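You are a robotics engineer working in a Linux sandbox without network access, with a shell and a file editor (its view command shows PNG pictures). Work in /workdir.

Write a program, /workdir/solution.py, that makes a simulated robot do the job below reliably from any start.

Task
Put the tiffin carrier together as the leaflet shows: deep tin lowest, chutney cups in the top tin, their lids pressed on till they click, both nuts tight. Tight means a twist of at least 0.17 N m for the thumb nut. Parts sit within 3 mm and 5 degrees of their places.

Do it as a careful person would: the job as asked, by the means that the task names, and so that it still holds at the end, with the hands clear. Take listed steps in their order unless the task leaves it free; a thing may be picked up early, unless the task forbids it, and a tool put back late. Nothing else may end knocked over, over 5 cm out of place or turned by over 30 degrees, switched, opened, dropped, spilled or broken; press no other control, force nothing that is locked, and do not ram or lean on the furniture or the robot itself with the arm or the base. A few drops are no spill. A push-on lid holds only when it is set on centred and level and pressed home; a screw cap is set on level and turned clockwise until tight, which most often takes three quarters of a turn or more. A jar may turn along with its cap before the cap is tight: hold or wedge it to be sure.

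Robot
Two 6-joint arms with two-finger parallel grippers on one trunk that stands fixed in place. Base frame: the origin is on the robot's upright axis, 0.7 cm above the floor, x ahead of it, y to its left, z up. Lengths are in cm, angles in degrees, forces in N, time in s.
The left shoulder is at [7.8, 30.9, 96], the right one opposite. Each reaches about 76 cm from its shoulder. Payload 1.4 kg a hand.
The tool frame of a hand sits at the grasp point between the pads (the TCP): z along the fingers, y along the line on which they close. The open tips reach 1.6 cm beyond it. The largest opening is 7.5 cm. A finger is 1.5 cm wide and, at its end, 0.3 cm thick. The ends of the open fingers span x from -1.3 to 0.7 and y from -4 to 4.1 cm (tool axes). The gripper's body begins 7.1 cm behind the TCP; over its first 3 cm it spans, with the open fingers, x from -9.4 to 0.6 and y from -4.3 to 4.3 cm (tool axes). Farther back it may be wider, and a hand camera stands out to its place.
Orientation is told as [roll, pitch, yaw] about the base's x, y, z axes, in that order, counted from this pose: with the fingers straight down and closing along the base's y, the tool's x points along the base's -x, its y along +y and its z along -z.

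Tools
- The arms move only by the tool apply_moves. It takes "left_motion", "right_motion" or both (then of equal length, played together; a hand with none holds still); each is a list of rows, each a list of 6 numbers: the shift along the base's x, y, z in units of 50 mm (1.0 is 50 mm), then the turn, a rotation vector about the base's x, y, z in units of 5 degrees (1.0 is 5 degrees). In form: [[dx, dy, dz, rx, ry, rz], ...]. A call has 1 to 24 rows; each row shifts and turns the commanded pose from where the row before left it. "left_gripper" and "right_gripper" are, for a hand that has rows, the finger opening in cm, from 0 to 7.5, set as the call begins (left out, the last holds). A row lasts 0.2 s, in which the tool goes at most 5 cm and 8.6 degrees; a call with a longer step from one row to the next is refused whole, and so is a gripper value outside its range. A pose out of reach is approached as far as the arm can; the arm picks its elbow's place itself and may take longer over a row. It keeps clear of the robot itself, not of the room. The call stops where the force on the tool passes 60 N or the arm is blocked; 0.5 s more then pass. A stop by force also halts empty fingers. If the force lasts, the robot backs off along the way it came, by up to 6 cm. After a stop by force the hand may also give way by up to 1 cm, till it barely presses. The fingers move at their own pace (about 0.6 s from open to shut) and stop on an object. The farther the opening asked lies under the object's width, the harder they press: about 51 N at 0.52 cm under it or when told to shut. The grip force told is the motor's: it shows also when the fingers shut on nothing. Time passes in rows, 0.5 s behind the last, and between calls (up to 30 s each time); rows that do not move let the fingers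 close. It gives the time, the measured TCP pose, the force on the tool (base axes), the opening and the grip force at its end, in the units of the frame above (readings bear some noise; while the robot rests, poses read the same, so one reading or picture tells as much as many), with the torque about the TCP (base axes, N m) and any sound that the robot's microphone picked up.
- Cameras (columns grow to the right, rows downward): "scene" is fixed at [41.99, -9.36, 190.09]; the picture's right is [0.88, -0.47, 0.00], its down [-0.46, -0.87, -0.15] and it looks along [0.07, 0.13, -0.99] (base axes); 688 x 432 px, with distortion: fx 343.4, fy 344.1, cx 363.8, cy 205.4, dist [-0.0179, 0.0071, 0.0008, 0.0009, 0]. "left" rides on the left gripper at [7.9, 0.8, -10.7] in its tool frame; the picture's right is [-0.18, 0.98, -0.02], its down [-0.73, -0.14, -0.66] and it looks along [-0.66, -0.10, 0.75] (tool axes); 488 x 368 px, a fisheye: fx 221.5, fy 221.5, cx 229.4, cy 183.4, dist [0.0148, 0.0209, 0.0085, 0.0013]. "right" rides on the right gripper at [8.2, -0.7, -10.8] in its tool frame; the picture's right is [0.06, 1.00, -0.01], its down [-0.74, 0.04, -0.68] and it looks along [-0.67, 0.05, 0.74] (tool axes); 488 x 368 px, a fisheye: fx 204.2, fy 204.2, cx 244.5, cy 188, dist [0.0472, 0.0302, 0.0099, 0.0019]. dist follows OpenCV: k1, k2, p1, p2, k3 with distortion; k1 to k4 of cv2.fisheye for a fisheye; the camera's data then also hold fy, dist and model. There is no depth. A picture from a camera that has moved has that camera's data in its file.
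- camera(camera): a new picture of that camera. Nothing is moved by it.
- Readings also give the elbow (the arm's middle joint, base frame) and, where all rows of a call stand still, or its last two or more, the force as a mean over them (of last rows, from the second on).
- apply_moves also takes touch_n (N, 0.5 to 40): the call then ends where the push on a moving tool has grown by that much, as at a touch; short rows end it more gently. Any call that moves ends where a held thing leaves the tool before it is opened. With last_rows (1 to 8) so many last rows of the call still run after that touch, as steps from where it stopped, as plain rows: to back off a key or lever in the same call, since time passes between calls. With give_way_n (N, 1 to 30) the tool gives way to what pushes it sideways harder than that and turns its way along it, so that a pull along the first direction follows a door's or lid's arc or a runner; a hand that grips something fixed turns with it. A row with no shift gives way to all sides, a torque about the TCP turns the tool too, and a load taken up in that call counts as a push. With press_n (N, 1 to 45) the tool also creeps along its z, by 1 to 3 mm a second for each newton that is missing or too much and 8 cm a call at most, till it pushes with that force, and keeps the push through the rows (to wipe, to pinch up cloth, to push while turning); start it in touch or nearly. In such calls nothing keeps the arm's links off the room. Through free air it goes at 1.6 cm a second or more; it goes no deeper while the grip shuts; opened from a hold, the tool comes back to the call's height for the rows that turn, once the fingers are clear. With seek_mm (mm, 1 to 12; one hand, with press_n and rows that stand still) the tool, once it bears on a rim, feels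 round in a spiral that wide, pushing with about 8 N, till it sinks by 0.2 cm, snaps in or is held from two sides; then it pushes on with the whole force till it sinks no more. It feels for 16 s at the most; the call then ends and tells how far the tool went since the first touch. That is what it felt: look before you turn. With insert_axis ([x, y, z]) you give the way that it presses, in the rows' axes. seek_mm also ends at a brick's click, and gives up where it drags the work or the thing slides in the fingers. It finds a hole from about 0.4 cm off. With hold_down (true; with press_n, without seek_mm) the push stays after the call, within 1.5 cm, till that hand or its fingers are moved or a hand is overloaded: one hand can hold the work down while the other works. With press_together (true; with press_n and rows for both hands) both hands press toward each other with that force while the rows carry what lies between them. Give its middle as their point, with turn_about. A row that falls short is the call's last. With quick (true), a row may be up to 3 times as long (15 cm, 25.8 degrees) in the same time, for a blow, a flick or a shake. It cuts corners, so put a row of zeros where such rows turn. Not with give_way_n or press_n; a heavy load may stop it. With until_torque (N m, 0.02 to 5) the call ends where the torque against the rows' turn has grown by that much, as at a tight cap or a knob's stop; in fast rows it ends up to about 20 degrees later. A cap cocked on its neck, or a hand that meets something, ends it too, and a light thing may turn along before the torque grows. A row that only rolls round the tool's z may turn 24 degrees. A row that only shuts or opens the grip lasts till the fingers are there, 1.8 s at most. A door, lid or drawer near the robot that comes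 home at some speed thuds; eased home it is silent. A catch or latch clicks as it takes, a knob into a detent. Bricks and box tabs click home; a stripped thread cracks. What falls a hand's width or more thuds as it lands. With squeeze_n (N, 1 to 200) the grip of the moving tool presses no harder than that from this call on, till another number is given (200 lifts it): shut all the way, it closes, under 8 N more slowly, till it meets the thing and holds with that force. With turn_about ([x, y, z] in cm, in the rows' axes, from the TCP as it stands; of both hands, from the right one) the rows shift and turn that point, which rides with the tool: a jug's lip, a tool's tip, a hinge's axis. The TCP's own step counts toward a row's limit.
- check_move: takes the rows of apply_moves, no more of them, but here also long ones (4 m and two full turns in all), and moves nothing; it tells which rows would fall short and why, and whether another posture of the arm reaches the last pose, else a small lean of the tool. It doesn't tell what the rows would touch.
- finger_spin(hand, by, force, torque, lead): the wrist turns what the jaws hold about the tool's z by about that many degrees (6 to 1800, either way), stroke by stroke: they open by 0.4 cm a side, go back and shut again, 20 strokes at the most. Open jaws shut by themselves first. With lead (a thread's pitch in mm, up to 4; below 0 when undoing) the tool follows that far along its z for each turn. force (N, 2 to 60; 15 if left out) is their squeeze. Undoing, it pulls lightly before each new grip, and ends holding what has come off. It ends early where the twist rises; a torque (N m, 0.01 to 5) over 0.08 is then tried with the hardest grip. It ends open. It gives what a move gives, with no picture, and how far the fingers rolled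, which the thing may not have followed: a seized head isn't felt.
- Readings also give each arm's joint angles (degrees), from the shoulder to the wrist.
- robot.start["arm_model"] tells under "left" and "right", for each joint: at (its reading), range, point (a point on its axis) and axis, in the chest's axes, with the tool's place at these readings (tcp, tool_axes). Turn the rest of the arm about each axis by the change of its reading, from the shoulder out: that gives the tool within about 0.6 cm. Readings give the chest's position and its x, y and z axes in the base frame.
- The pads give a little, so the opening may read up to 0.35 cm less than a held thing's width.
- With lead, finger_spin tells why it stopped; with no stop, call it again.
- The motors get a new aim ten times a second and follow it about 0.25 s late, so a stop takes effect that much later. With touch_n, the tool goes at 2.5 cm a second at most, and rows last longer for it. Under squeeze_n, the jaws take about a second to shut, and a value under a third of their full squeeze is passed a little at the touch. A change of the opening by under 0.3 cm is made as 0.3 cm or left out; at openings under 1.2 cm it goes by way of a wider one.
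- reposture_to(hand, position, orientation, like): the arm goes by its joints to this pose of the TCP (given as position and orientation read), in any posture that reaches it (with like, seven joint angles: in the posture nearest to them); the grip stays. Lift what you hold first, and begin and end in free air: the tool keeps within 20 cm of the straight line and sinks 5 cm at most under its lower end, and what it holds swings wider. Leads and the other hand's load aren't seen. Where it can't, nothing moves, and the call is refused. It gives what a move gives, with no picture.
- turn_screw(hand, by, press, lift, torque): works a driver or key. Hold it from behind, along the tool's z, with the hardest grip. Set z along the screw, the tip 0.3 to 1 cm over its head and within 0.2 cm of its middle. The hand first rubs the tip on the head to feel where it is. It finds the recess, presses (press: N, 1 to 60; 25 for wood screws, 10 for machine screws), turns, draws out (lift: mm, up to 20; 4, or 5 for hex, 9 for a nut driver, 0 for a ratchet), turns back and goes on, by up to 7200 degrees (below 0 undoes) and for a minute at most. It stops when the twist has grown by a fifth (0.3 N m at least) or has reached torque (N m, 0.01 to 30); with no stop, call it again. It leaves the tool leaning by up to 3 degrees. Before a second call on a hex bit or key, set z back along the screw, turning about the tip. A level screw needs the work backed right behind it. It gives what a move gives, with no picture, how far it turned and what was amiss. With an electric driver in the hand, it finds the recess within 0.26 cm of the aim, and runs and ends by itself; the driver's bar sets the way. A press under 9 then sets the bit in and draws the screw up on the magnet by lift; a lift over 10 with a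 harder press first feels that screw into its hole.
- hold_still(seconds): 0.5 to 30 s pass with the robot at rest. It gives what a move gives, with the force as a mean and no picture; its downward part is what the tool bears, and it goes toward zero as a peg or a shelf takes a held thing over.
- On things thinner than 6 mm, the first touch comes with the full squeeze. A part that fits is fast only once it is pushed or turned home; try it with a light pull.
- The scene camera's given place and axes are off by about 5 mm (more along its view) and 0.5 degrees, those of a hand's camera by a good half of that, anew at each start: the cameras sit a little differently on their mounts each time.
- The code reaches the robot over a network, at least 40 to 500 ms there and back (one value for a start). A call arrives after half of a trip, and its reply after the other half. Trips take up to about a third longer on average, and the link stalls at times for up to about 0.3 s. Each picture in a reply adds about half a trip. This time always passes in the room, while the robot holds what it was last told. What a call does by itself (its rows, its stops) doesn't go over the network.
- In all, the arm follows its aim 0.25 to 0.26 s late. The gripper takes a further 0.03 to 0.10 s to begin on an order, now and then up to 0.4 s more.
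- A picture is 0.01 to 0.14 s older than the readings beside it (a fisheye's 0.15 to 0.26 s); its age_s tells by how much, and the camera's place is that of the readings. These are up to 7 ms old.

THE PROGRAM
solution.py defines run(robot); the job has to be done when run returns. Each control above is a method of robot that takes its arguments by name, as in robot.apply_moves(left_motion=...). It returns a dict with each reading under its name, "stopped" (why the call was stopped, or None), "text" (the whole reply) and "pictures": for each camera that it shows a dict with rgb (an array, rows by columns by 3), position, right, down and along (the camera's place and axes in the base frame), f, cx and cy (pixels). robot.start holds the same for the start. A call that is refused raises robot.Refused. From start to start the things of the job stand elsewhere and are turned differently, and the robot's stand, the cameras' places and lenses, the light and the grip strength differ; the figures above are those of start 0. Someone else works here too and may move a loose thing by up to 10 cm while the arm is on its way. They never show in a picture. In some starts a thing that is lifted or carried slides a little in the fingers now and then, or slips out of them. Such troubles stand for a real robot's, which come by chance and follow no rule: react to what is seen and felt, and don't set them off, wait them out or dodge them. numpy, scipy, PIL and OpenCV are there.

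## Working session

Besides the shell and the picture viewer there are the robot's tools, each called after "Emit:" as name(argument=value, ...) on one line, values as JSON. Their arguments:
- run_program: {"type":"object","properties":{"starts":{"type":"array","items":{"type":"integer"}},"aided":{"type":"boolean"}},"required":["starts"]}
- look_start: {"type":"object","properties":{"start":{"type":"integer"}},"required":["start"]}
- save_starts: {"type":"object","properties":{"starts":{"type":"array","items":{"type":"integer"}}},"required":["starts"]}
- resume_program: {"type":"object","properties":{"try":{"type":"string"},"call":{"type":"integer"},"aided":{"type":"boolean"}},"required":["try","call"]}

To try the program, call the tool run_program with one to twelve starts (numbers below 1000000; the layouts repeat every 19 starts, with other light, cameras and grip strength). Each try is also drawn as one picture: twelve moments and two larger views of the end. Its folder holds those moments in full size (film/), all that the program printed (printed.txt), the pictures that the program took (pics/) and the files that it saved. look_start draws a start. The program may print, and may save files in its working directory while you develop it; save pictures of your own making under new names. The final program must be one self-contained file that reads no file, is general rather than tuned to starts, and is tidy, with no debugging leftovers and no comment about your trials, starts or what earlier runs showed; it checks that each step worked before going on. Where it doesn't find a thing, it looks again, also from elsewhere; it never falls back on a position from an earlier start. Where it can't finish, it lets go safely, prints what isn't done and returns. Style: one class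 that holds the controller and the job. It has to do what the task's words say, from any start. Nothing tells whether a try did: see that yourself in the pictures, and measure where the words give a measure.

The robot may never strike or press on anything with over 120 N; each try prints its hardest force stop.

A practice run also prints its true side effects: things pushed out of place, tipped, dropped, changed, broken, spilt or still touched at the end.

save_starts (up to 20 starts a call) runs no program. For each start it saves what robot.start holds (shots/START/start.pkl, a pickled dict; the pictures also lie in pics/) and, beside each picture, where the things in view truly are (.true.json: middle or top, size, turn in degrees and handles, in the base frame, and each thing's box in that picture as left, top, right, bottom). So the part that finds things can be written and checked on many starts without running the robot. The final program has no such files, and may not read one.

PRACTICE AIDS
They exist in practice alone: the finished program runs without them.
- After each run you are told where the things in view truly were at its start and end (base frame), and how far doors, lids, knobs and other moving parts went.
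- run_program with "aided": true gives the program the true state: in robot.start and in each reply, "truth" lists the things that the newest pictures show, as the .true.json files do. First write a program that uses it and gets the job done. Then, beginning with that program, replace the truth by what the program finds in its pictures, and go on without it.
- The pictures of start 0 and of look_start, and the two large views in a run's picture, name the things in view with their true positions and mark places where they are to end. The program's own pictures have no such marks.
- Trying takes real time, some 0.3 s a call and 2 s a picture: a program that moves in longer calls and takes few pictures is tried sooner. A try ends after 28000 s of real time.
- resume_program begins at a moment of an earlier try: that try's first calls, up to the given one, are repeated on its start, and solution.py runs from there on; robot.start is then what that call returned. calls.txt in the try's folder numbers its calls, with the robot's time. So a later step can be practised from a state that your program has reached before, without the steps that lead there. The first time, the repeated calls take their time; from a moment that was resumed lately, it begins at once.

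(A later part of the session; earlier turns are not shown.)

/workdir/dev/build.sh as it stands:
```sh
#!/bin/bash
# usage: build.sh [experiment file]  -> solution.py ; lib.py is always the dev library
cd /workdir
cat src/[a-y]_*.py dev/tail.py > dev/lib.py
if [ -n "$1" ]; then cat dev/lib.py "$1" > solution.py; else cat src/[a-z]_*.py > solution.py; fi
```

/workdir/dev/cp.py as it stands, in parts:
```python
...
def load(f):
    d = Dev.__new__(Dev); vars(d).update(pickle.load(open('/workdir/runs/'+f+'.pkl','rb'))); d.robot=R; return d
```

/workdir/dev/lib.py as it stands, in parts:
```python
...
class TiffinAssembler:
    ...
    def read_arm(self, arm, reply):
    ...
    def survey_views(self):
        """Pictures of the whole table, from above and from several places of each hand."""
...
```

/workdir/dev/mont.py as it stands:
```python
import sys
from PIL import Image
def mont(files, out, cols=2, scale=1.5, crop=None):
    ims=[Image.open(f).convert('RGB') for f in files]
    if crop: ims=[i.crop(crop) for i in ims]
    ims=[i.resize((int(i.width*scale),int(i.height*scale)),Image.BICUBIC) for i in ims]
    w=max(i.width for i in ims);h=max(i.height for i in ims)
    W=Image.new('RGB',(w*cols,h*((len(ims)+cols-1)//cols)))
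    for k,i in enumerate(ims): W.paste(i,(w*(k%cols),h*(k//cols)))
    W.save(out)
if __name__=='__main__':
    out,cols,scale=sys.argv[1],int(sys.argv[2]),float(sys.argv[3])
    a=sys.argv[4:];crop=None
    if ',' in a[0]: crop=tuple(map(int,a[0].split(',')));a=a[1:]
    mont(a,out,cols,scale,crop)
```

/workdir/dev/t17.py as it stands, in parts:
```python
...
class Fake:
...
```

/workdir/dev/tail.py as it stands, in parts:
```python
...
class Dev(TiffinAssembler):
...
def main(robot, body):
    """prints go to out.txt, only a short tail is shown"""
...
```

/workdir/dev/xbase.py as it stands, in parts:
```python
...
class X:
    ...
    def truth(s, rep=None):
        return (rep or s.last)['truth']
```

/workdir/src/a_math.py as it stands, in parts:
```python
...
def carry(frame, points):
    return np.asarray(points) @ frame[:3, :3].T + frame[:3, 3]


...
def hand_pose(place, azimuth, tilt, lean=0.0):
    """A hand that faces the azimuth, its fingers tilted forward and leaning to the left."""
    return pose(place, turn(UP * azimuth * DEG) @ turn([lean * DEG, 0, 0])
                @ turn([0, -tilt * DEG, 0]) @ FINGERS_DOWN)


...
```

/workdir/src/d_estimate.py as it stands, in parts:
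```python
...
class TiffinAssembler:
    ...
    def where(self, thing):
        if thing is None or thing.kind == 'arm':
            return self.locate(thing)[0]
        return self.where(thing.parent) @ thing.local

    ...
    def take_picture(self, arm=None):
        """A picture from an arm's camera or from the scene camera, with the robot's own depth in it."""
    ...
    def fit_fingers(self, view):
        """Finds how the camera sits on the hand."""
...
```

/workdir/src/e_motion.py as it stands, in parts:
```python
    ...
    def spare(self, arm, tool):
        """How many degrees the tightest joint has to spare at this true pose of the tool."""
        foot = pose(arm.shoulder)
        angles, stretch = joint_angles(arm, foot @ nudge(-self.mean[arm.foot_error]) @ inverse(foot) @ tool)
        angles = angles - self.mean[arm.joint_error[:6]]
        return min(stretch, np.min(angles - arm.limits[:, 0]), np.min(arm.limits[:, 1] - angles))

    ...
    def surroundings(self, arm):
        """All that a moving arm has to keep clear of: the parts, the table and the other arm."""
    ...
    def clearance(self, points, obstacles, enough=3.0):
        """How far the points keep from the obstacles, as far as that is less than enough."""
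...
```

View /tmp/m.png

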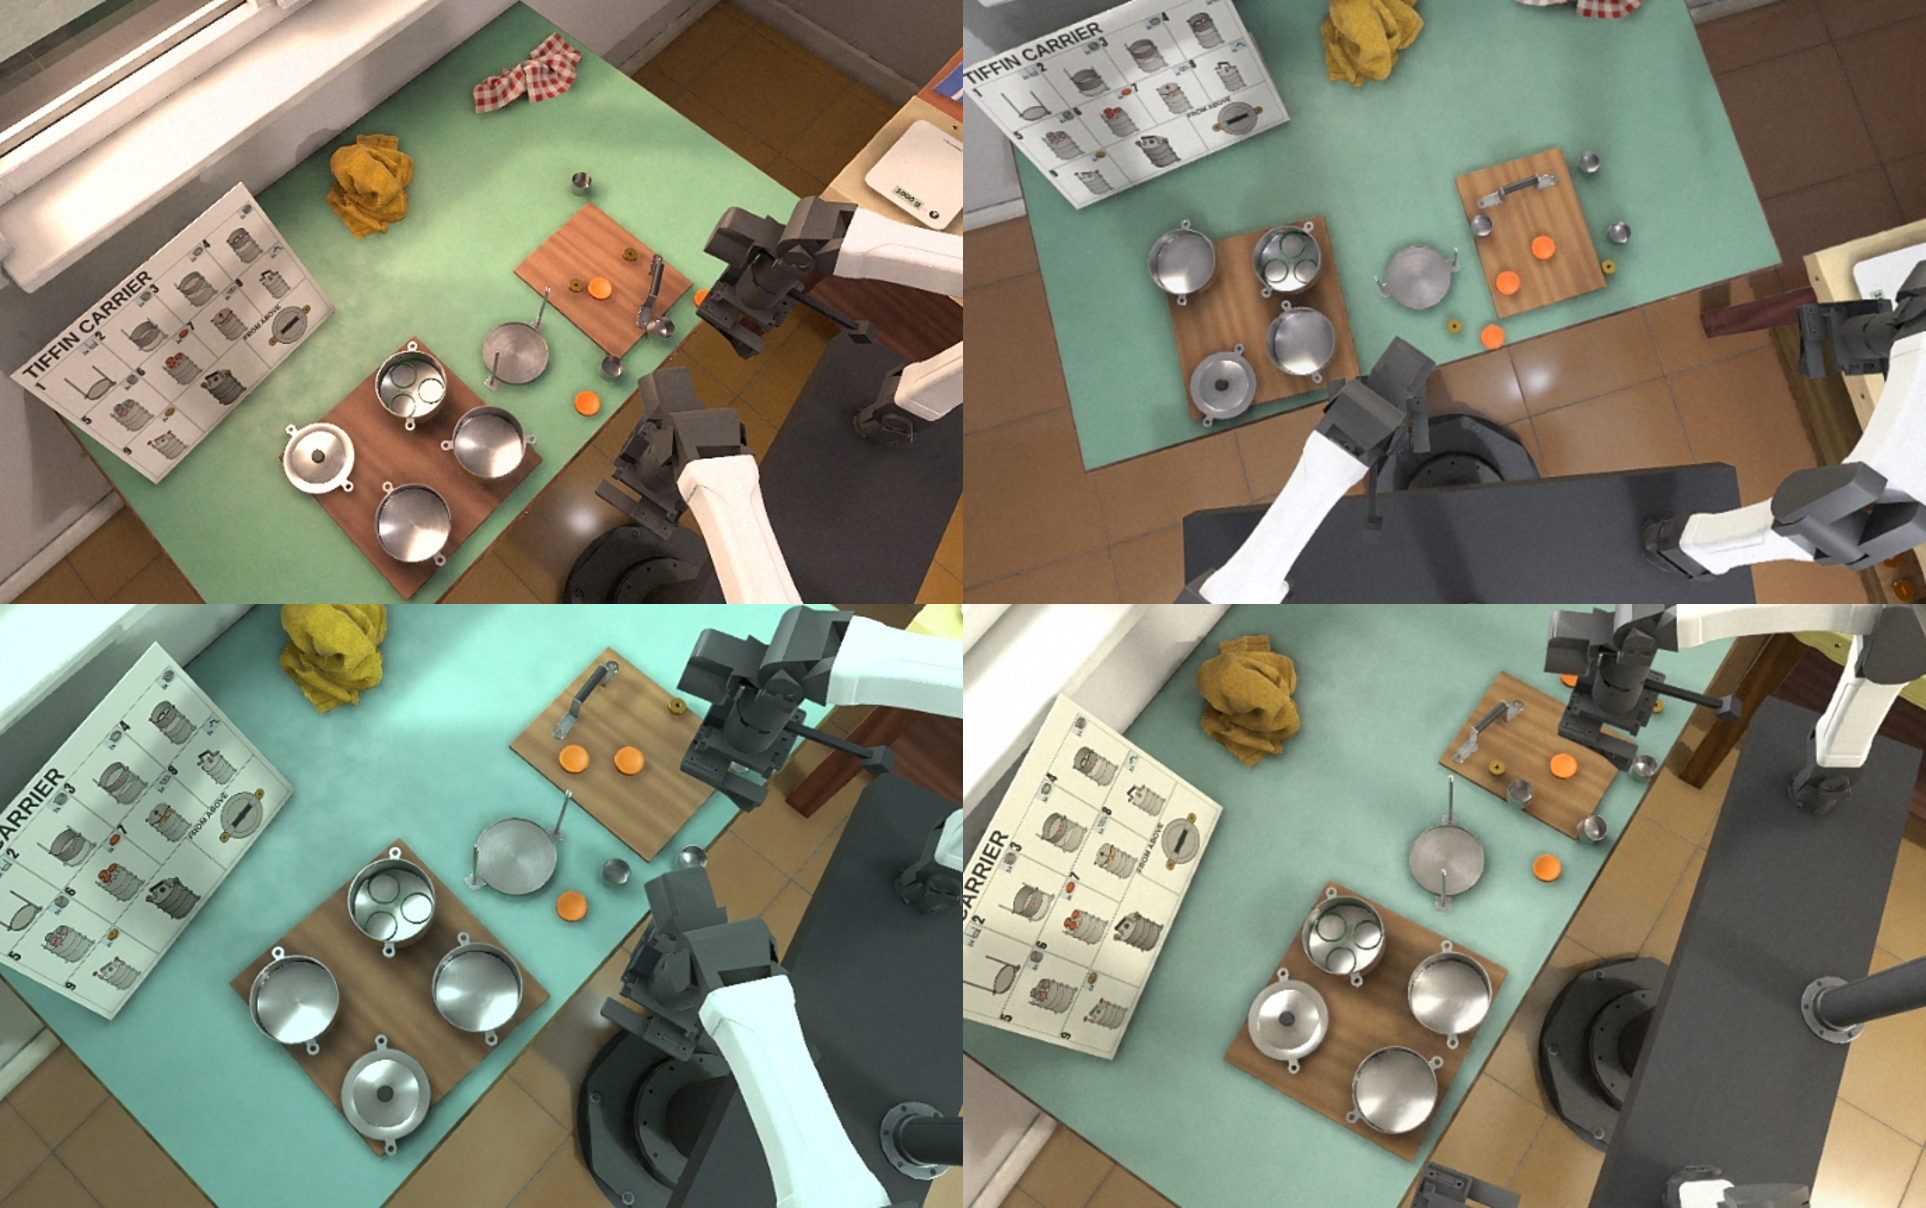

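```bash
cd /workdir/dev; cat > t30.py <<'E'
import json,glob,numpy as np,collections
D=collections.defaultdict(list)
for k in range(38):
    seen={}
    for f in glob.glob(f'/workdir/shots/{k}/pics/*.true.json'):
        for t in json.load(open(f))['things']: seen[(t['name'],tuple(t['centre']))]=t
    for t in seen.values(): D[t['name']].append((k,t))
for n,l in D.items():
    c=np.array([t['centre'] for k,t in l])
    print(n,len(l),c.min(0),c.max(0),[(k,t['tilt']) for k,t in l if t['tilt']])
E
python t30.py
cat > x16.py <<'E'


def body(d):
    for a in d.arms: d.fit_fingers(d.take_picture(a))
    views = d.survey_views(); truth = {}
    for n, kw, rep in d.robot.log[3:]:
        for t in rep.get('truth') or []: truth[(t['name'], tuple(t['centre']))] = t
    state = {k: v for k, v in vars(d).items() if k not in ('robot', 'pending')}
    for a in d.arms: a.surfaces = {}
    pics = [dict(pic={**list(d.robot.log[v.i][2]['pictures'].values())[0], 'rgb': v.rgb}, arm=v.arm, angles=getattr(v, 'angles', 0), reading=getattr(v, 'reading', 0)) for v in views]
    pickle.dump((state, pics, list(truth.values())), open('survey.pkl', 'wb')); d.save_overlays = False


def run(robot):
    main(robot, body)
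E
./build.sh dev/x16.py
```

```text
tiffin frame 38 [ 48.5 -11.6  80.8] [63.2 15.7 82.4] []
deep tiffin tin 38 [42.3  6.2 76.6] [54.5 38.6 78.2] []
shallow tiffin tin 38 [40.5 12.7 75.8] [71.  56.4 77.4] [(15, 7), (34, 7)]
top tiffin tin 38 [41.9  3.9 76.3] [70.6 35.9 78. ] []
tiffin lid 38 [36.4 18.7 74.9] [74.5 60.  76.7] [(4, 5), (15, 6), (16, 6), (23, 5), (34, 6), (35, 6)]
tiffin handle 38 [ 45.9 -39.5  76.3] [66.8 -5.3 77.8] []
chutney cup 114 [ 29.2 -47.7  74.6] [70.5 11.5 76.9] [(1, 17), (11, 19), (14, 17), (15, 19), (20, 17), (30, 17), (33, 18), (34, 19), (37, 20)]
cup lid 114 [ 27.8 -45.7  73.5] [60.2 10.5 75.8] [(2, 12), (12, 14), (17, 13), (21, 12), (31, 14), (36, 13)]
thumb nut 76 [ 30.8 -55.1  73.8] [71.6  9.5 76.1] [(2, 9), (4, 48), (12, 36), (21, 9), (22, 16), (23, 48), (31, 18)]
cup board 30 [ 45.3 -35.1  73.5] [57.9 -5.9 75.1] []
tin board 29 [48.2 14.2 73.5] [62.4 43.  75.1] []
```

Emit:
run_program(starts=[19,20,21,22,23,24,25,26,27,28], aided=true)

```text
start 19: the program ran to its end; ended at 47 s after 34 calls; force stops 0; side effects: none; picture: runs/027_start19/film.png
truly, at the start (base frame, cm): tiffin frame middle [59.6, -3.3, 81.5], turned -103.0 degrees; deep tiffin tin middle [52.1, 32.5, 76.9], turned -72.0 degrees; shallow tiffin tin middle [53.7, 17.7, 76.1], turned -2.0 degrees; top tiffin tin middle [69.4, 14.0, 76.7], turned -49.0 degrees; tiffin lid middle [71.3, 32.0, 75.4], turned 124.0 degrees; tiffin handle middle [66.0, -29.2, 76.6], turned 89.0 degrees; chutney cup middle [48.9, -29.3, 75.7], turned 32.0 degrees; chutney cup middle [41.0, -32.8, 74.9], turned 67.0 degrees; chutney cup middle [48.3, -3.1, 74.9], turned -180.0 degrees; cup lid middle [50.8, -18.9, 74.6], turned 63.0 degrees; cup lid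 middle [55.4, -27.7, 74.6], turned -107.0 degrees; cup lid middle [50.3, -35.1, 74.6], turned 90.0 degrees; thumb nut middle [42.4, -10.8, 74.0], turned -60.0 degrees; thumb nut middle [54.2, -43.8, 74.0], turned -149.0 degrees
truly, at the end (base frame, cm): tiffin frame middle [59.6, -3.3, 81.5], turned -103.0 degrees; deep tiffin tin middle [52.1, 32.5, 76.9], turned -72.0 degrees; shallow tiffin tin middle [53.7, 17.7, 76.1], turned -2.0 degrees; top tiffin tin middle [69.4, 14.0, 76.7], turned -49.0 degrees; tiffin lid middle [71.3, 32.0, 75.4], turned 124.0 degrees; tiffin handle middle [66.0, -29.2, 76.6], turned 89.0 degrees; chutney cup middle [48.9, -29.3, 75.7], turned 32.0 degrees; chutney cup middle [41.0, -32.8, 74.9], turned 67.0 degrees; chutney cup middle [48.3, -3.1, 74.9], turned -180.0 degrees; cup lid middle [50.8, -18.9, 74.6], turned 63.0 degrees; cup lid middle [55.4, -27.7, 74.6], turned -107.0 degrees; cup lid middle [50.3, -35.1, 74.6], turned 90.0 degrees; thumb nut middle [42.4, -10.8, 74.0], turned -60.0 degrees; thumb nut middle [54.2, -43.8, 74.0], turned -149.0 degrees
[34] real 34 s, cpu 2 s

start 20: the program ran to its end; ended at 41 s after 34 calls; force stops 0; side effects: none; picture: runs/027_start20/film.png
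truly, at the start (base frame, cm): tiffin frame middle [59.0, -10.8, 81.7], turned -91.0 degrees; deep tiffin tin middle [52.9, 6.2, 77.3], turned 41.0 degrees; shallow tiffin tin middle [55.2, 23.2, 76.4], turned 164.0 degrees; top tiffin tin middle [69.1, 5.9, 77.0], turned -54.0 degrees; tiffin lid middle [74.4, 24.2, 75.7], turned 174.0 degrees; tiffin handle middle [45.9, -35.9, 76.9], turned -71.0 degrees; chutney cup middle [68.9, -47.7, 75.2], turned 124.0 degrees; chutney cup middle [43.8, -18.1, 75.2], turned 96.0 degrees; chutney cup middle [40.5, -29.7, 75.6], turned 105.0 degrees; cup lid middle [43.7, -10.7, 74.0], turned -135.0 degrees; cup lid middle [53.6, -30.5, 74.9], turned -15.0 degrees; cup lid middle [36.6, -40.6, 74.0], turned 179.0 degrees; thumb nut middle [52.8, -39.8, 75.1], turned 148.0 degrees; thumb nut middle [57.5, -28.1, 75.1], turned -51.0 degrees; cup board middle [54.5, -33.3, 74.0], turned -99.0 degrees
truly, at the end (base frame, cm): tiffin frame middle [59.0, -10.8, 81.7], turned -91.0 degrees; deep tiffin tin middle [52.9, 6.2, 77.3], turned 41.0 degrees; shallow tiffin tin middle [55.2, 23.2, 76.4], turned 164.0 degrees; top tiffin tin middle [69.1, 5.9, 77.0], turned -54.0 degrees; tiffin lid middle [74.4, 24.2, 75.7], turned 174.0 degrees; tiffin handle middle [45.9, -35.9, 76.9], turned -71.0 degrees; chutney cup middle [68.9, -47.7, 75.2], turned 124.0 degrees; chutney cup middle [43.8, -18.1, 75.2], turned 96.0 degrees; chutney cup middle [40.5, -29.7, 75.6], turned 105.0 degrees; cup lid middle [43.7, -10.7, 74.0], turned -135.0 degrees; cup lid middle [53.6, -30.5, 74.9], turned -15.0 degrees; cup lid middle [36.6, -40.6, 74.0], turned 179.0 degrees; thumb nut middle [52.8, -39.8, 75.1], turned 148.0 degrees; thumb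 nut middle [57.5, -28.1, 75.1], turned -51.0 degrees; cup board middle [54.5, -33.3, 74.0], turned -99.0 degrees
[34] real 30 s, cpu 2 s

start 21: the program ran to its end; ended at 43 s after 34 calls; force stops 0; side effects: none; picture: runs/027_start21/film.png
truly, at the start (base frame, cm): tiffin frame middle [48.5, -3.9, 82.1], turned -106.0 degrees; deep tiffin tin middle [45.0, 34.0, 77.4], turned 138.0 degrees; shallow tiffin tin middle [43.4, 12.7, 76.5], turned -38.0 degrees; top tiffin tin middle [61.0, 12.0, 77.1], turned -52.0 degrees; tiffin lid middle [60.6, 28.0, 75.8], turned -50.0 degrees; tiffin handle middle [57.4, -28.3, 77.1], turned 81.0 degrees; chutney cup middle [34.1, -33.3, 76.1], turned 169.0 degrees; chutney cup middle [37.8, -17.8, 76.1], turned 15.0 degrees; chutney cup middle [35.6, -4.1, 75.4], turned -35.0 degrees; cup lid middle [49.9, -21.7, 75.0], turned -66.0 degrees; cup lid middle [47.3, -27.6, 75.0], turned 152.0 degrees; cup lid middle [42.9, -39.7, 74.7], turned 69.0 degrees; thumb nut middle [32.0, -44.0, 74.4], turned 172.0 degrees; thumb nut middle [33.3, -25.1, 74.5], turned -139.0 degrees; cup board middle [47.7, -27.9, 74.1], turned -97.0 degrees; tin board middle [54.4, 20.6, 74.1], turned -97.0 degrees
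truly, at the end (base frame, cm): tiffin frame middle [48.5, -3.9, 82.1], turned -106.0 degrees; deep tiffin tin middle [45.0, 34.0, 77.4], turned 138.0 degrees; shallow tiffin tin middle [43.4, 12.7, 76.5], turned -38.0 degrees; top tiffin tin middle [61.0, 12.0, 77.1], turned -52.0 degrees; tiffin lid middle [60.6, 28.0, 75.8], turned -50.0 degrees; tiffin handle middle [57.4, -28.3, 77.1], turned 81.0 degrees; chutney cup middle [34.1, -33.3, 76.1], turned 169.0 degrees; chutney cup middle [37.8, -17.8, 76.1], turned 15.0 degrees; chutney cup middle [35.6, -4.1, 75.4], turned -35.0 degrees; cup lid middle [49.9, -21.7, 75.0], turned -66.0 degrees; cup lid middle [47.3, -27.6, 75.0], turned 152.0 degrees; cup lid middle [42.9, -39.7, 74.7], turned 69.0 degrees; thumb nut middle [32.0, -44.0, 74.4], turned 172.0 degrees; thumb nut middle [33.3, -25.1, 74.5], turned -139.0 degrees; cup board middle [47.7, -27.9, 74.1], turned -97.0 degrees
[34] real 30 s, cpu 1 s

start 22: the program ran to its end; ended at 47 s after 34 calls; force stops 0; side effects: none; picture: runs/027_start22/film.png
truly, at the start (base frame, cm): tiffin frame middle [52.5, 3.6, 81.6], turned -75.0 degrees; deep tiffin tin middle [42.5, 24.5, 77.3], turned 19.0 degrees; shallow tiffin tin middle [58.5, 44.6, 76.4], turned -5.0 degrees; top tiffin tin middle [57.2, 26.1, 77.0], turned -36.0 degrees; tiffin lid middle [36.4, 39.3, 75.7], turned 154.0 degrees; tiffin handle middle [66.8, -15.7, 76.9], turned 104.0 degrees; chutney cup middle [70.5, -29.0, 75.2], turned 10.0 degrees; chutney cup middle [60.4, -8.4, 76.0], turned 175.0 degrees; chutney cup middle [57.0, -32.9, 75.2], turned -165.0 degrees; cup lid middle [40.6, -8.5, 74.1], turned -172.0 degrees; cup lid middle [55.8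, -19.2, 74.9], turned 21.0 degrees; cup lid middle [50.0, -12.2, 74.9], turned 109.0 degrees; thumb nut middle [51.0, -30.4, 74.4], turned -143.0 degrees; thumb nut middle [43.1, -1.9, 74.3], turned 6.0 degrees; tin board middle [48.2, 32.7, 74.1], turned -81.0 degrees
truly, at the end (base frame, cm): tiffin frame middle [52.5, 3.6, 81.6], turned -75.0 degrees; deep tiffin tin middle [42.5, 24.5, 77.3], turned 19.0 degrees; shallow tiffin tin middle [58.5, 44.6, 76.4], turned -5.0 degrees; top tiffin tin middle [57.2, 26.1, 77.0], turned -36.0 degrees; tiffin lid middle [36.4, 39.3, 75.7], turned 154.0 degrees; tiffin handle middle [66.8, -15.7, 76.9], turned 104.0 degrees; chutney cup middle [70.5, -29.0, 75.2], turned 10.0 degrees; chutney cup middle [60.4, -8.4, 76.0], turned 175.0 degrees; chutney cup middle [57.0, -32.9, 75.2], turned -165.0 degrees; cup lid middle [40.6, -8.5, 74.1], turned -172.0 degrees; cup lid middle [55.8, -19.2, 74.9], turned 21.0 degrees; cup lid middle [50.0, -12.2, 74.9], turned 109.0 degrees; thumb nut middle [51.0, -30.4, 74.4], turned -143.0 degrees; thumb nut middle [43.1, -1.9, 74.3], turned 6.0 degrees; tin board middle [48.2, 32.7, 74.1], turned -81.0 degrees
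[34] real 32 s, cpu 2 s

start 23: the program ran to its end; ended at 45 s after 34 calls; force stops 0; side effects: none; picture: runs/027_start23/film.png
truly, at the start (base frame, cm): tiffin frame middle [48.8, -5.3, 81.9], turned -118.0 degrees; deep tiffin tin middle [42.3, 38.6, 77.5], turned 100.0 degrees; shallow tiffin tin middle [54.7, 21.3, 76.7], turned -39.0 degrees; top tiffin tin middle [41.9, 19.0, 77.3], turned 99.0 degrees; tiffin lid middle [67.5, 40.3, 75.7], turned 73.0 degrees; tiffin handle middle [59.7, -35.2, 77.2], turned -93.0 degrees; chutney cup middle [39.0, 3.6, 75.6], turned -124.0 degrees; chutney cup middle [43.2, -22.0, 76.3], turned -152.0 degrees; chutney cup middle [34.6, -5.7, 75.6], turned 100.0 degrees; cup lid middle [34.6, -16.0, 74.5], turned 165.0 degrees; cup lid middle [48.9, -26.9, 75.3], turned -1.0 degrees; cup lid middle [44.3, -37.4, 75.3], turned 66.0 degrees; thumb nut middle [60.5, -18.7, 75.5], turned 107.0 degrees; thumb nut middle [36.4, -38.5, 75.1], turned -39.0 degrees; cup board middle [49.9, -28.0, 74.4], turned -95.0 degrees; tin board middle [50.2, 28.2, 74.4], turned -95.0 degrees
truly, at the end (base frame, cm): tiffin frame middle [48.8, -5.3, 81.9], turned -118.0 degrees; deep tiffin tin middle [42.3, 38.6, 77.5], turned 100.0 degrees; shallow tiffin tin middle [54.7, 21.3, 76.7], turned -39.0 degrees; top tiffin tin middle [41.9, 19.0, 77.3], turned 99.0 degrees; tiffin lid middle [67.5, 40.3, 75.7], turned 73.0 degrees; tiffin handle middle [59.7, -35.2, 77.2], turned -93.0 degrees; chutney cup middle [39.0, 3.6, 75.6], turned -124.0 degrees; chutney cup middle [43.2, -22.0, 76.3], turned -152.0 degrees; chutney cup middle [34.6, -5.7, 75.6], turned 100.0 degrees; cup lid middle [34.6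, -16.0, 74.5], turned 165.0 degrees; cup lid middle [48.9, -26.9, 75.3], turned -1.0 degrees; cup lid middle [44.3, -37.4, 75.3], turned 66.0 degrees; thumb nut middle [60.5, -18.7, 75.5], turned 107.0 degrees; thumb nut middle [36.4, -38.5, 75.1], turned -39.0 degrees; tin board middle [50.2, 28.2, 74.4], turned -95.0 degrees; cup board middle [49.9, -28.0, 74.4], turned -95.0 degrees
[34] real 31 s, cpu 2 s

start 24: the program ran to its end; ended at 41 s after 34 calls; force stops 0; side effects: none; picture: runs/027_start24/film.png
truly, at the start (base frame, cm): tiffin frame middle [50.9, -5.3, 80.8], turned -85.0 degrees; deep tiffin tin middle [45.5, 28.9, 76.6], turned 175.0 degrees; shallow tiffin tin middle [42.5, 15.6, 75.8], turned 143.0 degrees; top tiffin tin middle [60.2, 13.9, 76.3], turned -49.0 degrees; tiffin lid middle [62.5, 29.1, 75.1], turned 5.0 degrees; tiffin handle middle [57.9, -26.9, 76.3], turned -77.0 degrees; chutney cup middle [32.2, -32.8, 74.6], turned -106.0 degrees; chutney cup middle [57.4, -38.1, 75.4], turned 67.0 degrees; chutney cup middle [52.3, -32.0, 75.4], turned -172.0 degrees; cup lid middle [38.7, -2.9, 73.5], turned 145.0 degrees; cup lid middle [44.5, -26.3, 74.3], turned -177.0 degrees; cup lid middle [46.0, -19.3, 74.3], turned -164.0 degrees; thumb nut middle [37.1, -26.9, 74.6], turned 99.0 degrees; thumb nut middle [38.4, -44.2, 73.8], turned -164.0 degrees; cup board middle [49.1, -26.8, 73.5], turned -94.0 degrees; tin board middle [53.1, 22.1, 73.5], turned -94.0 degrees
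truly, at the end (base frame, cm): tiffin frame middle [50.9, -5.3, 80.8], turned -85.0 degrees; deep tiffin tin middle [45.5, 28.9, 76.6], turned 175.0 degrees; shallow tiffin tin middle [42.5, 15.6, 75.8], turned 143.0 degrees; top tiffin tin middle [60.2, 13.9, 76.3], turned -49.0 degrees; tiffin lid middle [62.5, 29.1, 75.1], turned 5.0 degrees; tiffin handle middle [57.9, -26.9, 76.3], turned -77.0 degrees; chutney cup middle [32.2, -32.8, 74.6], turned -106.0 degrees; chutney cup middle [57.4, -38.1, 75.4], turned 67.0 degrees; chutney cup middle [52.3, -32.0, 75.4], turned -172.0 degrees; cup lid middle [38.7, -2.9, 73.5], turned 145.0 degrees; cup lid middle [44.5, -26.3, 74.3], turned -177.0 degrees; cup lid middle [46.0, -19.3, 74.3], turned -164.0 degrees; thumb nut middle [37.1, -26.9, 74.6], turned 99.0 degrees; thumb nut middle [38.4, -44.2, 73.8], turned -164.0 degrees
[34] real 32 s, cpu 1 s

start 25: the program ran to its end; ended at 43 s after 34 calls; force stops 0; side effects: none; picture: runs/027_start25/film.png
truly, at the start (base frame, cm): tiffin frame middle [57.0, 7.8, 80.9], turned -92.0 degrees; deep tiffin tin middle [45.2, 31.8, 76.6], turned -17.0 degrees; shallow tiffin tin middle [40.6, 52.4, 75.8], turned 11.0 degrees; top tiffin tin middle [61.6, 28.8, 76.3], turned -49.0 degrees; tiffin lid middle [66.2, 51.4, 75.1], turned -157.0 degrees; tiffin handle middle [63.4, -15.7, 76.3], turned 74.0 degrees; chutney cup middle [46.3, 9.1, 74.6], turned 10.0 degrees; chutney cup middle [45.4, -32.4, 74.6], turned -170.0 degrees; chutney cup middle [40.0, 11.5, 74.6], turned 175.0 degrees; cup lid middle [49.8, -6.7, 74.4], turned 42.0 degrees; cup lid middle [49.3, -14.6, 74.4], turned 43.0 degrees; cup lid middle [42.1, -8.7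, 74.4], turned -129.0 degrees; thumb nut middle [55.7, -31.2, 73.8], turned 72.0 degrees; thumb nut middle [59.3, -5.7, 74.6], turned 113.0 degrees; tin board middle [54.2, 37.4, 73.5], turned -94.0 degrees; cup board middle [54.0, -13.9, 73.5], turned -89.0 degrees
truly, at the end (base frame, cm): tiffin frame middle [57.0, 7.8, 80.9], turned -92.0 degrees; deep tiffin tin middle [45.2, 31.8, 76.6], turned -17.0 degrees; shallow tiffin tin middle [40.6, 52.4, 75.8], turned 11.0 degrees; top tiffin tin middle [61.6, 28.8, 76.3], turned -49.0 degrees; tiffin lid middle [66.2, 51.4, 75.1], turned -157.0 degrees; tiffin handle middle [63.4, -15.7, 76.3], turned 74.0 degrees; chutney cup middle [46.3, 9.1, 74.6], turned 10.0 degrees; chutney cup middle [45.4, -32.4, 74.6], turned -170.0 degrees; chutney cup middle [40.0, 11.5, 74.6], turned 175.0 degrees; cup lid middle [49.8, -6.7, 74.4], turned 42.0 degrees; cup lid middle [49.3, -14.6, 74.4], turned 43.0 degrees; cup lid middle [42.1, -8.7, 74.4], turned -129.0 degrees; thumb nut middle [55.7, -31.2, 73.8], turned 72.0 degrees; thumb nut middle [59.3, -5.7, 74.6], turned 113.0 degrees; tin board middle [54.2, 37.4, 73.5], turned -94.0 degrees
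[34] real 34 s, cpu 2 s

start 26: the program ran to its end; ended at 42 s after 34 calls; force stops 0; side effects: none; picture: runs/027_start26/film.png
truly, at the start (base frame, cm): tiffin frame middle [55.0, -11.6, 82.0], turned -119.0 degrees; deep tiffin tin middle [50.1, 8.8, 77.5], turned 134.0 degrees; shallow tiffin tin middle [71.0, 22.1, 76.6], turned -38.0 degrees; top tiffin tin middle [66.4, 3.9, 77.2], turned -63.0 degrees; tiffin lid middle [54.1, 26.8, 75.9], turned -54.0 degrees; tiffin handle middle [57.7, -39.5, 77.1], turned 82.0 degrees; chutney cup middle [41.2, -16.0, 75.4], turned -119.0 degrees; chutney cup middle [32.5, -23.2, 75.4], turned -139.0 degrees; chutney cup middle [33.2, -40.1, 76.2], turned 33.0 degrees; cup lid middle [54.7, -29.4, 75.0], turned 6.0 degrees; cup lid middle [47.3, -33.2, 75.0], turned -68.0 degrees; cup lid middle [44.4, -9.0, 74.2], turned -34.0 degrees; thumb nut middle [45.0, -44.7, 75.3], turned 56.0 degrees; thumb nut middle [42.2, -55.1, 74.5], turned 53.0 degrees; cup board middle [48.3, -35.1, 74.2], turned -104.0 degrees; tin board middle [61.1, 14.2, 74.2], turned -108.0 degrees
truly, at the end (base frame, cm): tiffin frame middle [55.0, -11.6, 82.0], turned -119.0 degrees; deep tiffin tin middle [50.1, 8.8, 77.5], turned 134.0 degrees; shallow tiffin tin middle [71.0, 22.1, 76.6], turned -38.0 degrees; top tiffin tin middle [66.4, 3.9, 77.2], turned -63.0 degrees; tiffin lid middle [54.1, 26.8, 75.9], turned -54.0 degrees; tiffin handle middle [57.7, -39.5, 77.1], turned 82.0 degrees; chutney cup middle [41.2, -16.0, 75.4], turned -119.0 degrees; chutney cup middle [32.5, -23.2, 75.4], turned -139.0 degrees; chutney cup middle [33.2, -40.1, 76.2], turned 33.0 degrees; cup lid middle [54.7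, -29.4, 75.0], turned 6.0 degrees; cup lid middle [47.3, -33.2, 75.0], turned -68.0 degrees; cup lid middle [44.4, -9.0, 74.2], turned -34.0 degrees; thumb nut middle [45.0, -44.7, 75.3], turned 56.0 degrees; thumb nut middle [42.2, -55.1, 74.5], turned 53.0 degrees; cup board middle [48.3, -35.1, 74.2], turned -104.0 degrees
[34] real 31 s, cpu 2 s

start 27: the program ran to its end; ended at 46 s after 34 calls; force stops 0; side effects: none; picture: runs/027_start27/film.png
truly, at the start (base frame, cm): tiffin frame middle [55.0, -2.3, 81.1], turned -114.0 degrees; deep tiffin tin middle [49.6, 17.6, 76.7], turned -176.0 degrees; shallow tiffin tin middle [48.6, 34.7, 75.8], turned 44.0 degrees; top tiffin tin middle [64.7, 16.1, 76.4], turned -54.0 degrees; tiffin lid middle [68.2, 32.2, 75.1], turned -17.0 degrees; tiffin handle middle [57.4, -27.3, 76.4], turned 96.0 degrees; chutney cup middle [42.6, -11.0, 75.4], turned 28.0 degrees; chutney cup middle [42.8, -5.5, 74.7], turned 159.0 degrees; chutney cup middle [41.6, -30.7, 75.4], turned 33.0 degrees; cup lid middle [52.6, -14.8, 74.3], turned 53.0 degrees; cup lid middle [47.3, -24.6, 74.3], turned -103.0 degrees; cup lid middle [44.2, 3.1, 73.6], turned 151.0 degrees; thumb nut middle [33.8, -16.5, 73.8], turned -163.0 degrees; thumb nut middle [35.9, -35.6, 73.8], turned 108.0 degrees; tin board middle [57.9, 25.5, 73.5], turned -99.0 degrees; cup board middle [49.0, -22.7, 73.5], turned -102.0 degrees
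truly, at the end (base frame, cm): tiffin frame middle [55.0, -2.3, 81.1], turned -114.0 degrees; deep tiffin tin middle [49.6, 17.6, 76.7], turned -176.0 degrees; shallow tiffin tin middle [48.6, 34.7, 75.8], turned 44.0 degrees; top tiffin tin middle [64.7, 16.1, 76.4], turned -54.0 degrees; tiffin lid middle [68.2, 32.2, 75.1], turned -17.0 degrees; tiffin handle middle [57.4, -27.3, 76.4], turned 96.0 degrees; chutney cup middle [42.6, -11.0, 75.4], turned 28.0 degrees; chutney cup middle [42.8, -5.5, 74.7], turned 159.0 degrees; chutney cup middle [41.6, -30.7, 75.4], turned 33.0 degrees; cup lid middle [52.6, -14.8, 74.3], turned 53.0 degrees; cup lid middle [47.3, -24.6, 74.3], turned -103.0 degrees; cup lid middle [44.2, 3.1, 73.6], turned 151.0 degrees; thumb nut middle [33.8, -16.5, 73.8], turned -163.0 degrees; thumb nut middle [35.9, -35.6, 73.8], turned 108.0 degrees
[34] real 32 s, cpu 2 s

start 28: the program ran to its end; ended at 4 s after 5 calls; force stops 0; side effects: none; picture: runs/027_start28/film.png
truly, at the start (base frame, cm): tiffin frame middle [63.2, -1.7, 81.5], turned -80.0 degrees; deep tiffin tin middle [53.2, 18.5, 77.0], turned -40.0 degrees; shallow tiffin tin middle [53.5, 38.4, 76.1], turned -100.0 degrees; top tiffin tin middle [70.6, 15.2, 76.7], turned -54.0 degrees; tiffin lid middle [74.5, 34.5, 75.4], turned -93.0 degrees; tiffin handle middle [65.1, -25.2, 76.6], turned 84.0 degrees; chutney cup middle [53.1, -17.1, 75.6], turned -41.0 degrees; chutney cup middle [49.1, -42.1, 74.8], turned -20.0 degrees; chutney cup middle [48.8, -7.5, 74.8], turned 118.0 degrees; cup lid middle [40.5, -21.7, 73.7], turned -46.0 degrees; cup lid middle [53.7, -25.9, 74.5], turned -172.0 degrees; cup lid middle [60.2, -42.6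, 73.7], turned -34.0 degrees; thumb nut middle [46.7, 4.5, 73.9], turned -125.0 degrees; thumb nut middle [45.2, -28.2, 74.7], turned 94.0 degrees; cup board middle [56.2, -24.5, 73.6], turned -99.0 degrees
truly, at the end (base frame, cm): tiffin frame middle [63.2, -1.7, 81.5], turned -80.0 degrees; deep tiffin tin middle [53.2, 18.5, 77.0], turned -40.0 degrees; shallow tiffin tin middle [53.5, 38.4, 76.1], turned -100.0 degrees; top tiffin tin middle [70.6, 15.2, 76.7], turned -54.0 degrees; tiffin lid middle [74.5, 34.5, 75.4], turned -93.0 degrees; tiffin handle middle [65.1, -25.2, 76.6], turned 84.0 degrees; chutney cup middle [53.1, -17.1, 75.6], turned -41.0 degrees; chutney cup middle [49.1, -42.1, 74.8], turned -20.0 degrees; chutney cup middle [48.8, -7.5, 74.8], turned 118.0 degrees; cup lid middle [40.5, -21.7, 73.7], turned -46.0 degrees; cup lid middle [53.7, -25.9, 74.5], turned -172.0 degrees; cup lid middle [60.2, -42.6, 73.7], turned -34.0 degrees; thumb nut middle [46.7, 4.5, 73.9], turned -125.0 degrees; thumb nut middle [45.2, -28.2, 74.7], turned 94.0 degrees; cup board middle [56.2, -24.5, 73.6], turned -99.0 degrees
007, in travel
    raise Trouble(f'the {arm.name} arm finds no free path')
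<run_path>.Trouble: the right arm finds no free path
[5] real 4 s, cpu 1 s
```

```bash
cd /workdir/dev; cat ../runs/027_start28/out.txt | tail -12; cat > t31.py <<'E'
from t17 import *
for k in range(38):
    d=Dev(Fake(k))
    out=[]
    for a in d.arms:
        start=d.where(a); target=hand_pose([22, -50 * a.mirror, 100], -40 * a.mirror, 0)
        out+=[start[:3,3].round(),a.angles.round(), round(d.spare(a,start)), round(d.clearance(carry(start,d.body(a,.8)),d.surroundings(a),20),1)]
    print(k,*out)
E
python t31.py | awk 'NR%3==2 || NR==29'
```

```text
  File "solution.py", line 1556, in body
    views = d.survey_views(); truth = {}
  File "solution.py", line 1149, in survey_views
    self.park(arm)
    ~~~~~~~~~^^^^^
  File "solution.py", line 1047, in park
    self.travel(arm, hand_pose([22, -50 * arm.mirror, 100], -40 * arm.mirror, 0))
    ~~~~~~~~~~~^^^^^^^^^^^^^^^^^^^^^^^^^^^^^^^^^^^^^^^^^^^^^^^^^^^^^^^^^^^^^^^^^^
  File "solution.py", line 1007, in travel
    raise Trouble(f'the {arm.name} arm finds no free path')
<run_path>.Trouble: the right arm finds no free path
[5] real 4 s, cpu 1 s
1 [27.  2. 96.] [48. 24. 80. 76. 90. 47.] 12 15.4 [ 29. -27.  96.] [  6.   1. 109.  71.  90.   6.] 17 15.4
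4 [ 27.  45. 101.] [-29.   5.  92.  82.  91. -29.] 6 20 [ 35. -18.  96.] [19. 18. 88. 75. 90. 19.] 13 19.9
7 [27.  3. 96.] [47. 22. 82. 76. 90. 47.] 12 17.2 [ 32. -28.  96.] [  4.   6. 102.  71.  90.   4.] 17 17.2
10 [29. 42. 96.] [-22.   6. 103.  71.  91. -22.] 17 19.7 [ 31. -24.  96.] [ 11.   7. 102.  72.  90.  11.] 16 19.8
13 [ 31.  13. 100.] [30. 15. 82. 83. 90. 30.] 6 12.2 [ 31. -13. 100.] [30. 15. 83. 83. 90. 30.] 5 12.2
16 [35. 18. 95.] [20. 19. 89. 72. 90. 20.] 15 19.0 [ 28. -44.  98.] [-28.   5.  99.  76.  91. -28.] 12 20
19 [28. 43. 95.] [-26.   6. 104.  70.  91. -26.] 18 19.0 [ 24. -49. 100.] [-41.   4.  97.  78.  91. -41.] 10 20
22 [27.  6. 96.] [44. 16. 90. 73. 90. 44.] 15 19.6 [ 25. -48. 102.] [-38.   5.  90.  84.  91. -38.] 4 20
25 [31. 13. 99.] [30. 15. 85. 80. 90. 30.] 8 20 [ 27. -45.  97.] [-31.   5. 101.  74.  90. -31.] 14 20
28 [27. 45. 95.] [-30.   6. 105.  70.  91. -30.] 18 19.0 [ 28. -18. 103.] [25.  6. 88. 86. 90. 25.] 2 20
31 [31. 12. 98.] [32. 17. 84. 79. 90. 32.] 9 20 [ 25. -48. 100.] [-36.   4.  96.  79.  91. -36.] 9 20
34 [27.  1. 96.] [49. 26. 76. 78. 90. 49.] 10 20.0 [ 32. -36.  96.] [-11.  10.  98.  73.  90. -12.] 15 19.8
37 [32. 53. 96.] [-37.  24.  80.  75.  91. -37.] 13 19.4 [ 32. -10.  96.] [34. 20. 86. 74. 90. 34.] 14 19.3
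```

```bash
cd /workdir/dev; ls ../runs/027_start23/pics/*.png; python mont.py /tmp/m.png 4 1.0 $(ls ../runs/027_start23/pics/*.png | tail -8)
```

```text
../runs/027_start23/pics/000_left.png
../runs/027_start23/pics/000_right.png
../runs/027_start23/pics/000_scene.png
../runs/027_start23/pics/001_left.png
../runs/027_start23/pics/002_right.png
../runs/027_start23/pics/009_scene.png
../runs/027_start23/pics/012_left.png
../runs/027_start23/pics/016_left.png
../runs/027_start23/pics/019_left.png
../runs/027_start23/pics/023_left.png
../runs/027_start23/pics/028_right.png
../runs/027_start23/pics/031_right.png
../runs/027_start23/pics/035_right.png
../runs/027_start23/pics/038_right.png
```

View /tmp/m.png

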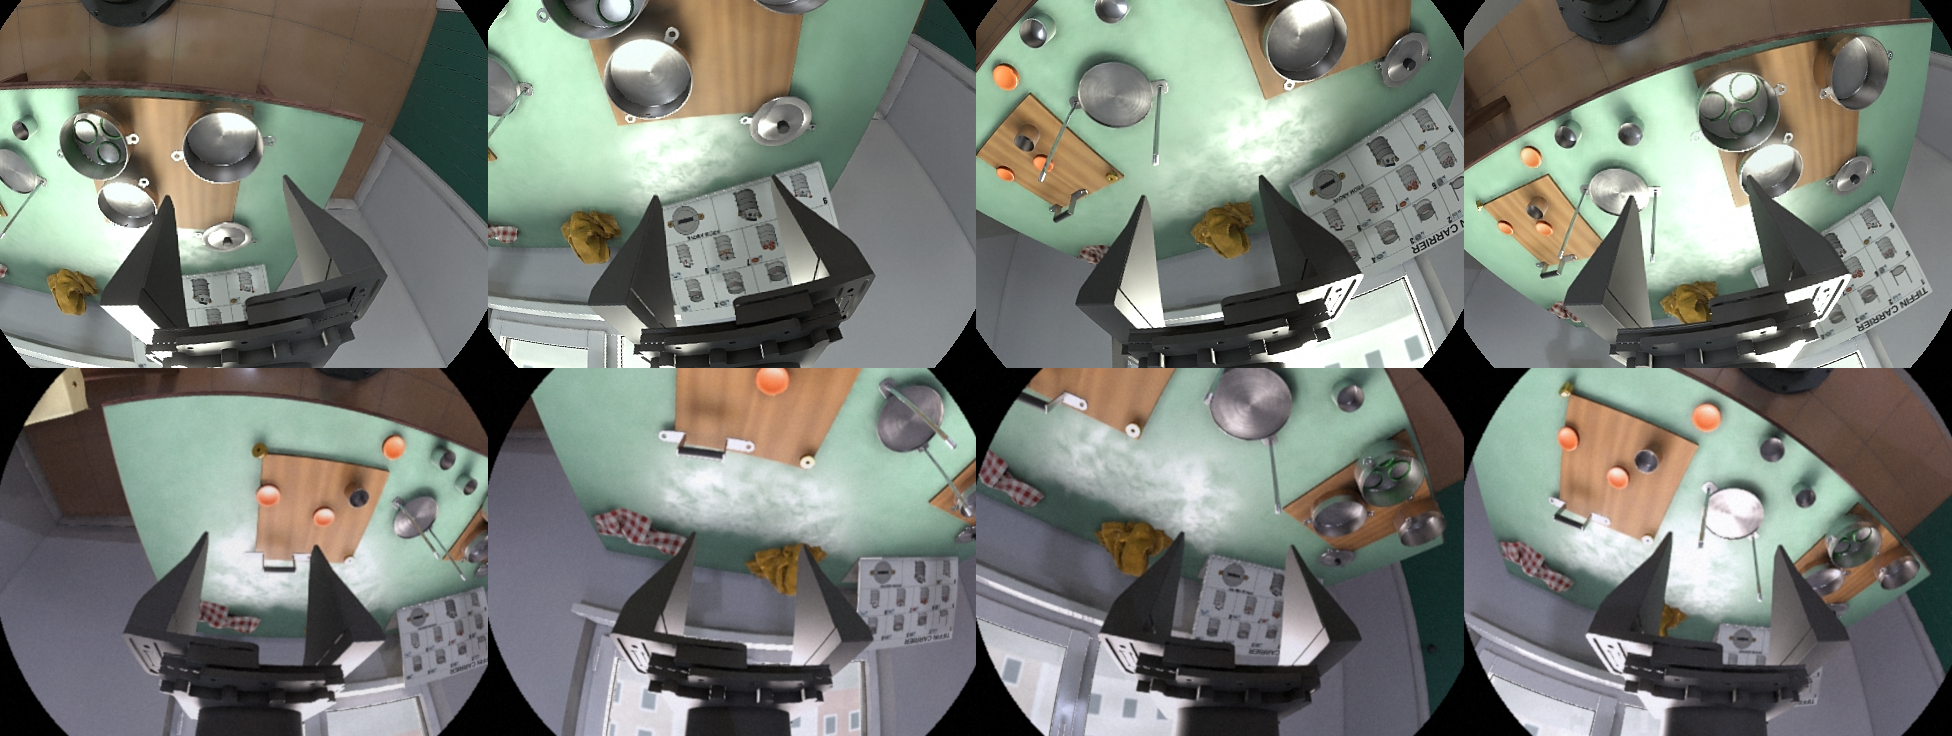

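```bash
cd /workdir/dev; cat > mk_surveys.py <<'E'
# rebuild survey.pkl from older runs' logs and pictures
from lib import *
import glob, sys
from PIL import Image
class Rep:
    def __init__(s, run):
        s.L = pickle.load(open(run + '/log.pkl', 'rb')); files = sorted(glob.glob(run + '/pics/*.png'))
        for c in ('left', 'right', 'scene'): s.L[0][2]['pictures'][c]['rgb'] = np.array(Image.open(run + '/pics/000_%s.png' % c).convert('RGB'))
        files = files[3:]; s.cams = [i for i, e in enumerate(s.L) if e[0] == 'camera'][:11]
        for i, f in zip(s.cams, files):
            c = s.L[i][1]['camera']; assert c in f; s.L[i][2]['pictures'][c]['rgb'] = np.array(Image.open(f).convert('RGB'))
        s.start = s.L[0][2]; s.log = [0]
    def camera(s, camera): return s.L[s.i][2]
os.makedirs('/workdir/surveys', exist_ok=True)
for run in glob.glob('/workdir/runs/026_*') + glob.glob('/workdir/runs/011_*')+ glob.glob('/workdir/runs/010_start15'):
    r = Rep(run); d = Dev(r); d.save_overlays = False; pics = []; truth = {}
    for i in range(1, r.cams[-1] + 1):
        n, kw, rep = r.L[i]; r.i = i
        if n == 'camera':
            arm = {'left': d.left, 'right': d.right}.get(kw['camera']); v = d.take_picture(arm)
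            if arm: d.fit_fingers(v)
            for t in rep['truth']: truth[(t['name'], tuple(t['centre']))] = t
            if i > 2: pics.append(dict(pic=rep['pictures'][kw['camera']], arm=arm, angles=getattr(v, 'angles', 0), reading=getattr(v, 'reading', 0), depth=v.depth.astype(np.float16)))
        else:
            for a in d.arms: d.read_arm(a, rep)
    state = {k: v for k, v in vars(d).items() if k not in ('robot', 'pending')}
    pickle.dump((state, pics, list(truth.values())), open('/workdir/surveys/%s.pkl' % run.split('start')[1], 'wb')); print(run, len(pics), len(truth), pics[0]['arm'])
E
sed -i "s#glob.glob('/workdir/runs/026_\*') +#glob.glob('/workdir/runs/026_*') + [f for f in glob.glob('/workdir/runs/027_*') if 'start28' not in f] +#" mk_surveys.py; python mk_surveys.py | awk '{printf "%s %s %s; ", substr($1,15),$2,$3}'; rm -rf ../runs/00[3-8]_* ../runs/010_start{12,2,5} ../runs/01[2-8]_*; du -sh ../runs
```

```text
026_start9 9 16; 026_start3 9 17; 026_start6 9 16; 026_start1 9 16; 026_start12 9 16; 026_start2 9 16; 026_start5 9 17; 026_start11 9 16; 027_start24 9 17; 027_start20 9 16; 027_start26 9 16; 027_start22 9 17; 027_start21 9 16; 027_start27 9 16; 027_start19 9 16; 027_start25 9 16; 027_start23 9 17; 508M	../runsTraceback (most recent call last):
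  File "/workdir/dev/mk_surveys.py", line 16, in <module>
    r = Rep(run); d = Dev(r); d.save_overlays = False; pics = []; truth = {}
  File "/workdir/dev/mk_surveys.py", line 8, in __init__
    for c in ('left', 'right', 'scene'): s.L[0][2]['pictures'][c]['rgb'] = np.array(Image.open(run + '/pics/000_%s.png' % c).convert('RGB'))
                                                                                    ~~~~~~~~~~^^^^^^^^^^^^^^^^^^^^^^^^^^^^^^
    fp = builtins.open(filename, "rb")
FileNotFoundError: [Errno 2] No such file or directory: '/workdir/runs/011_start4/pics/000_left.png'
```

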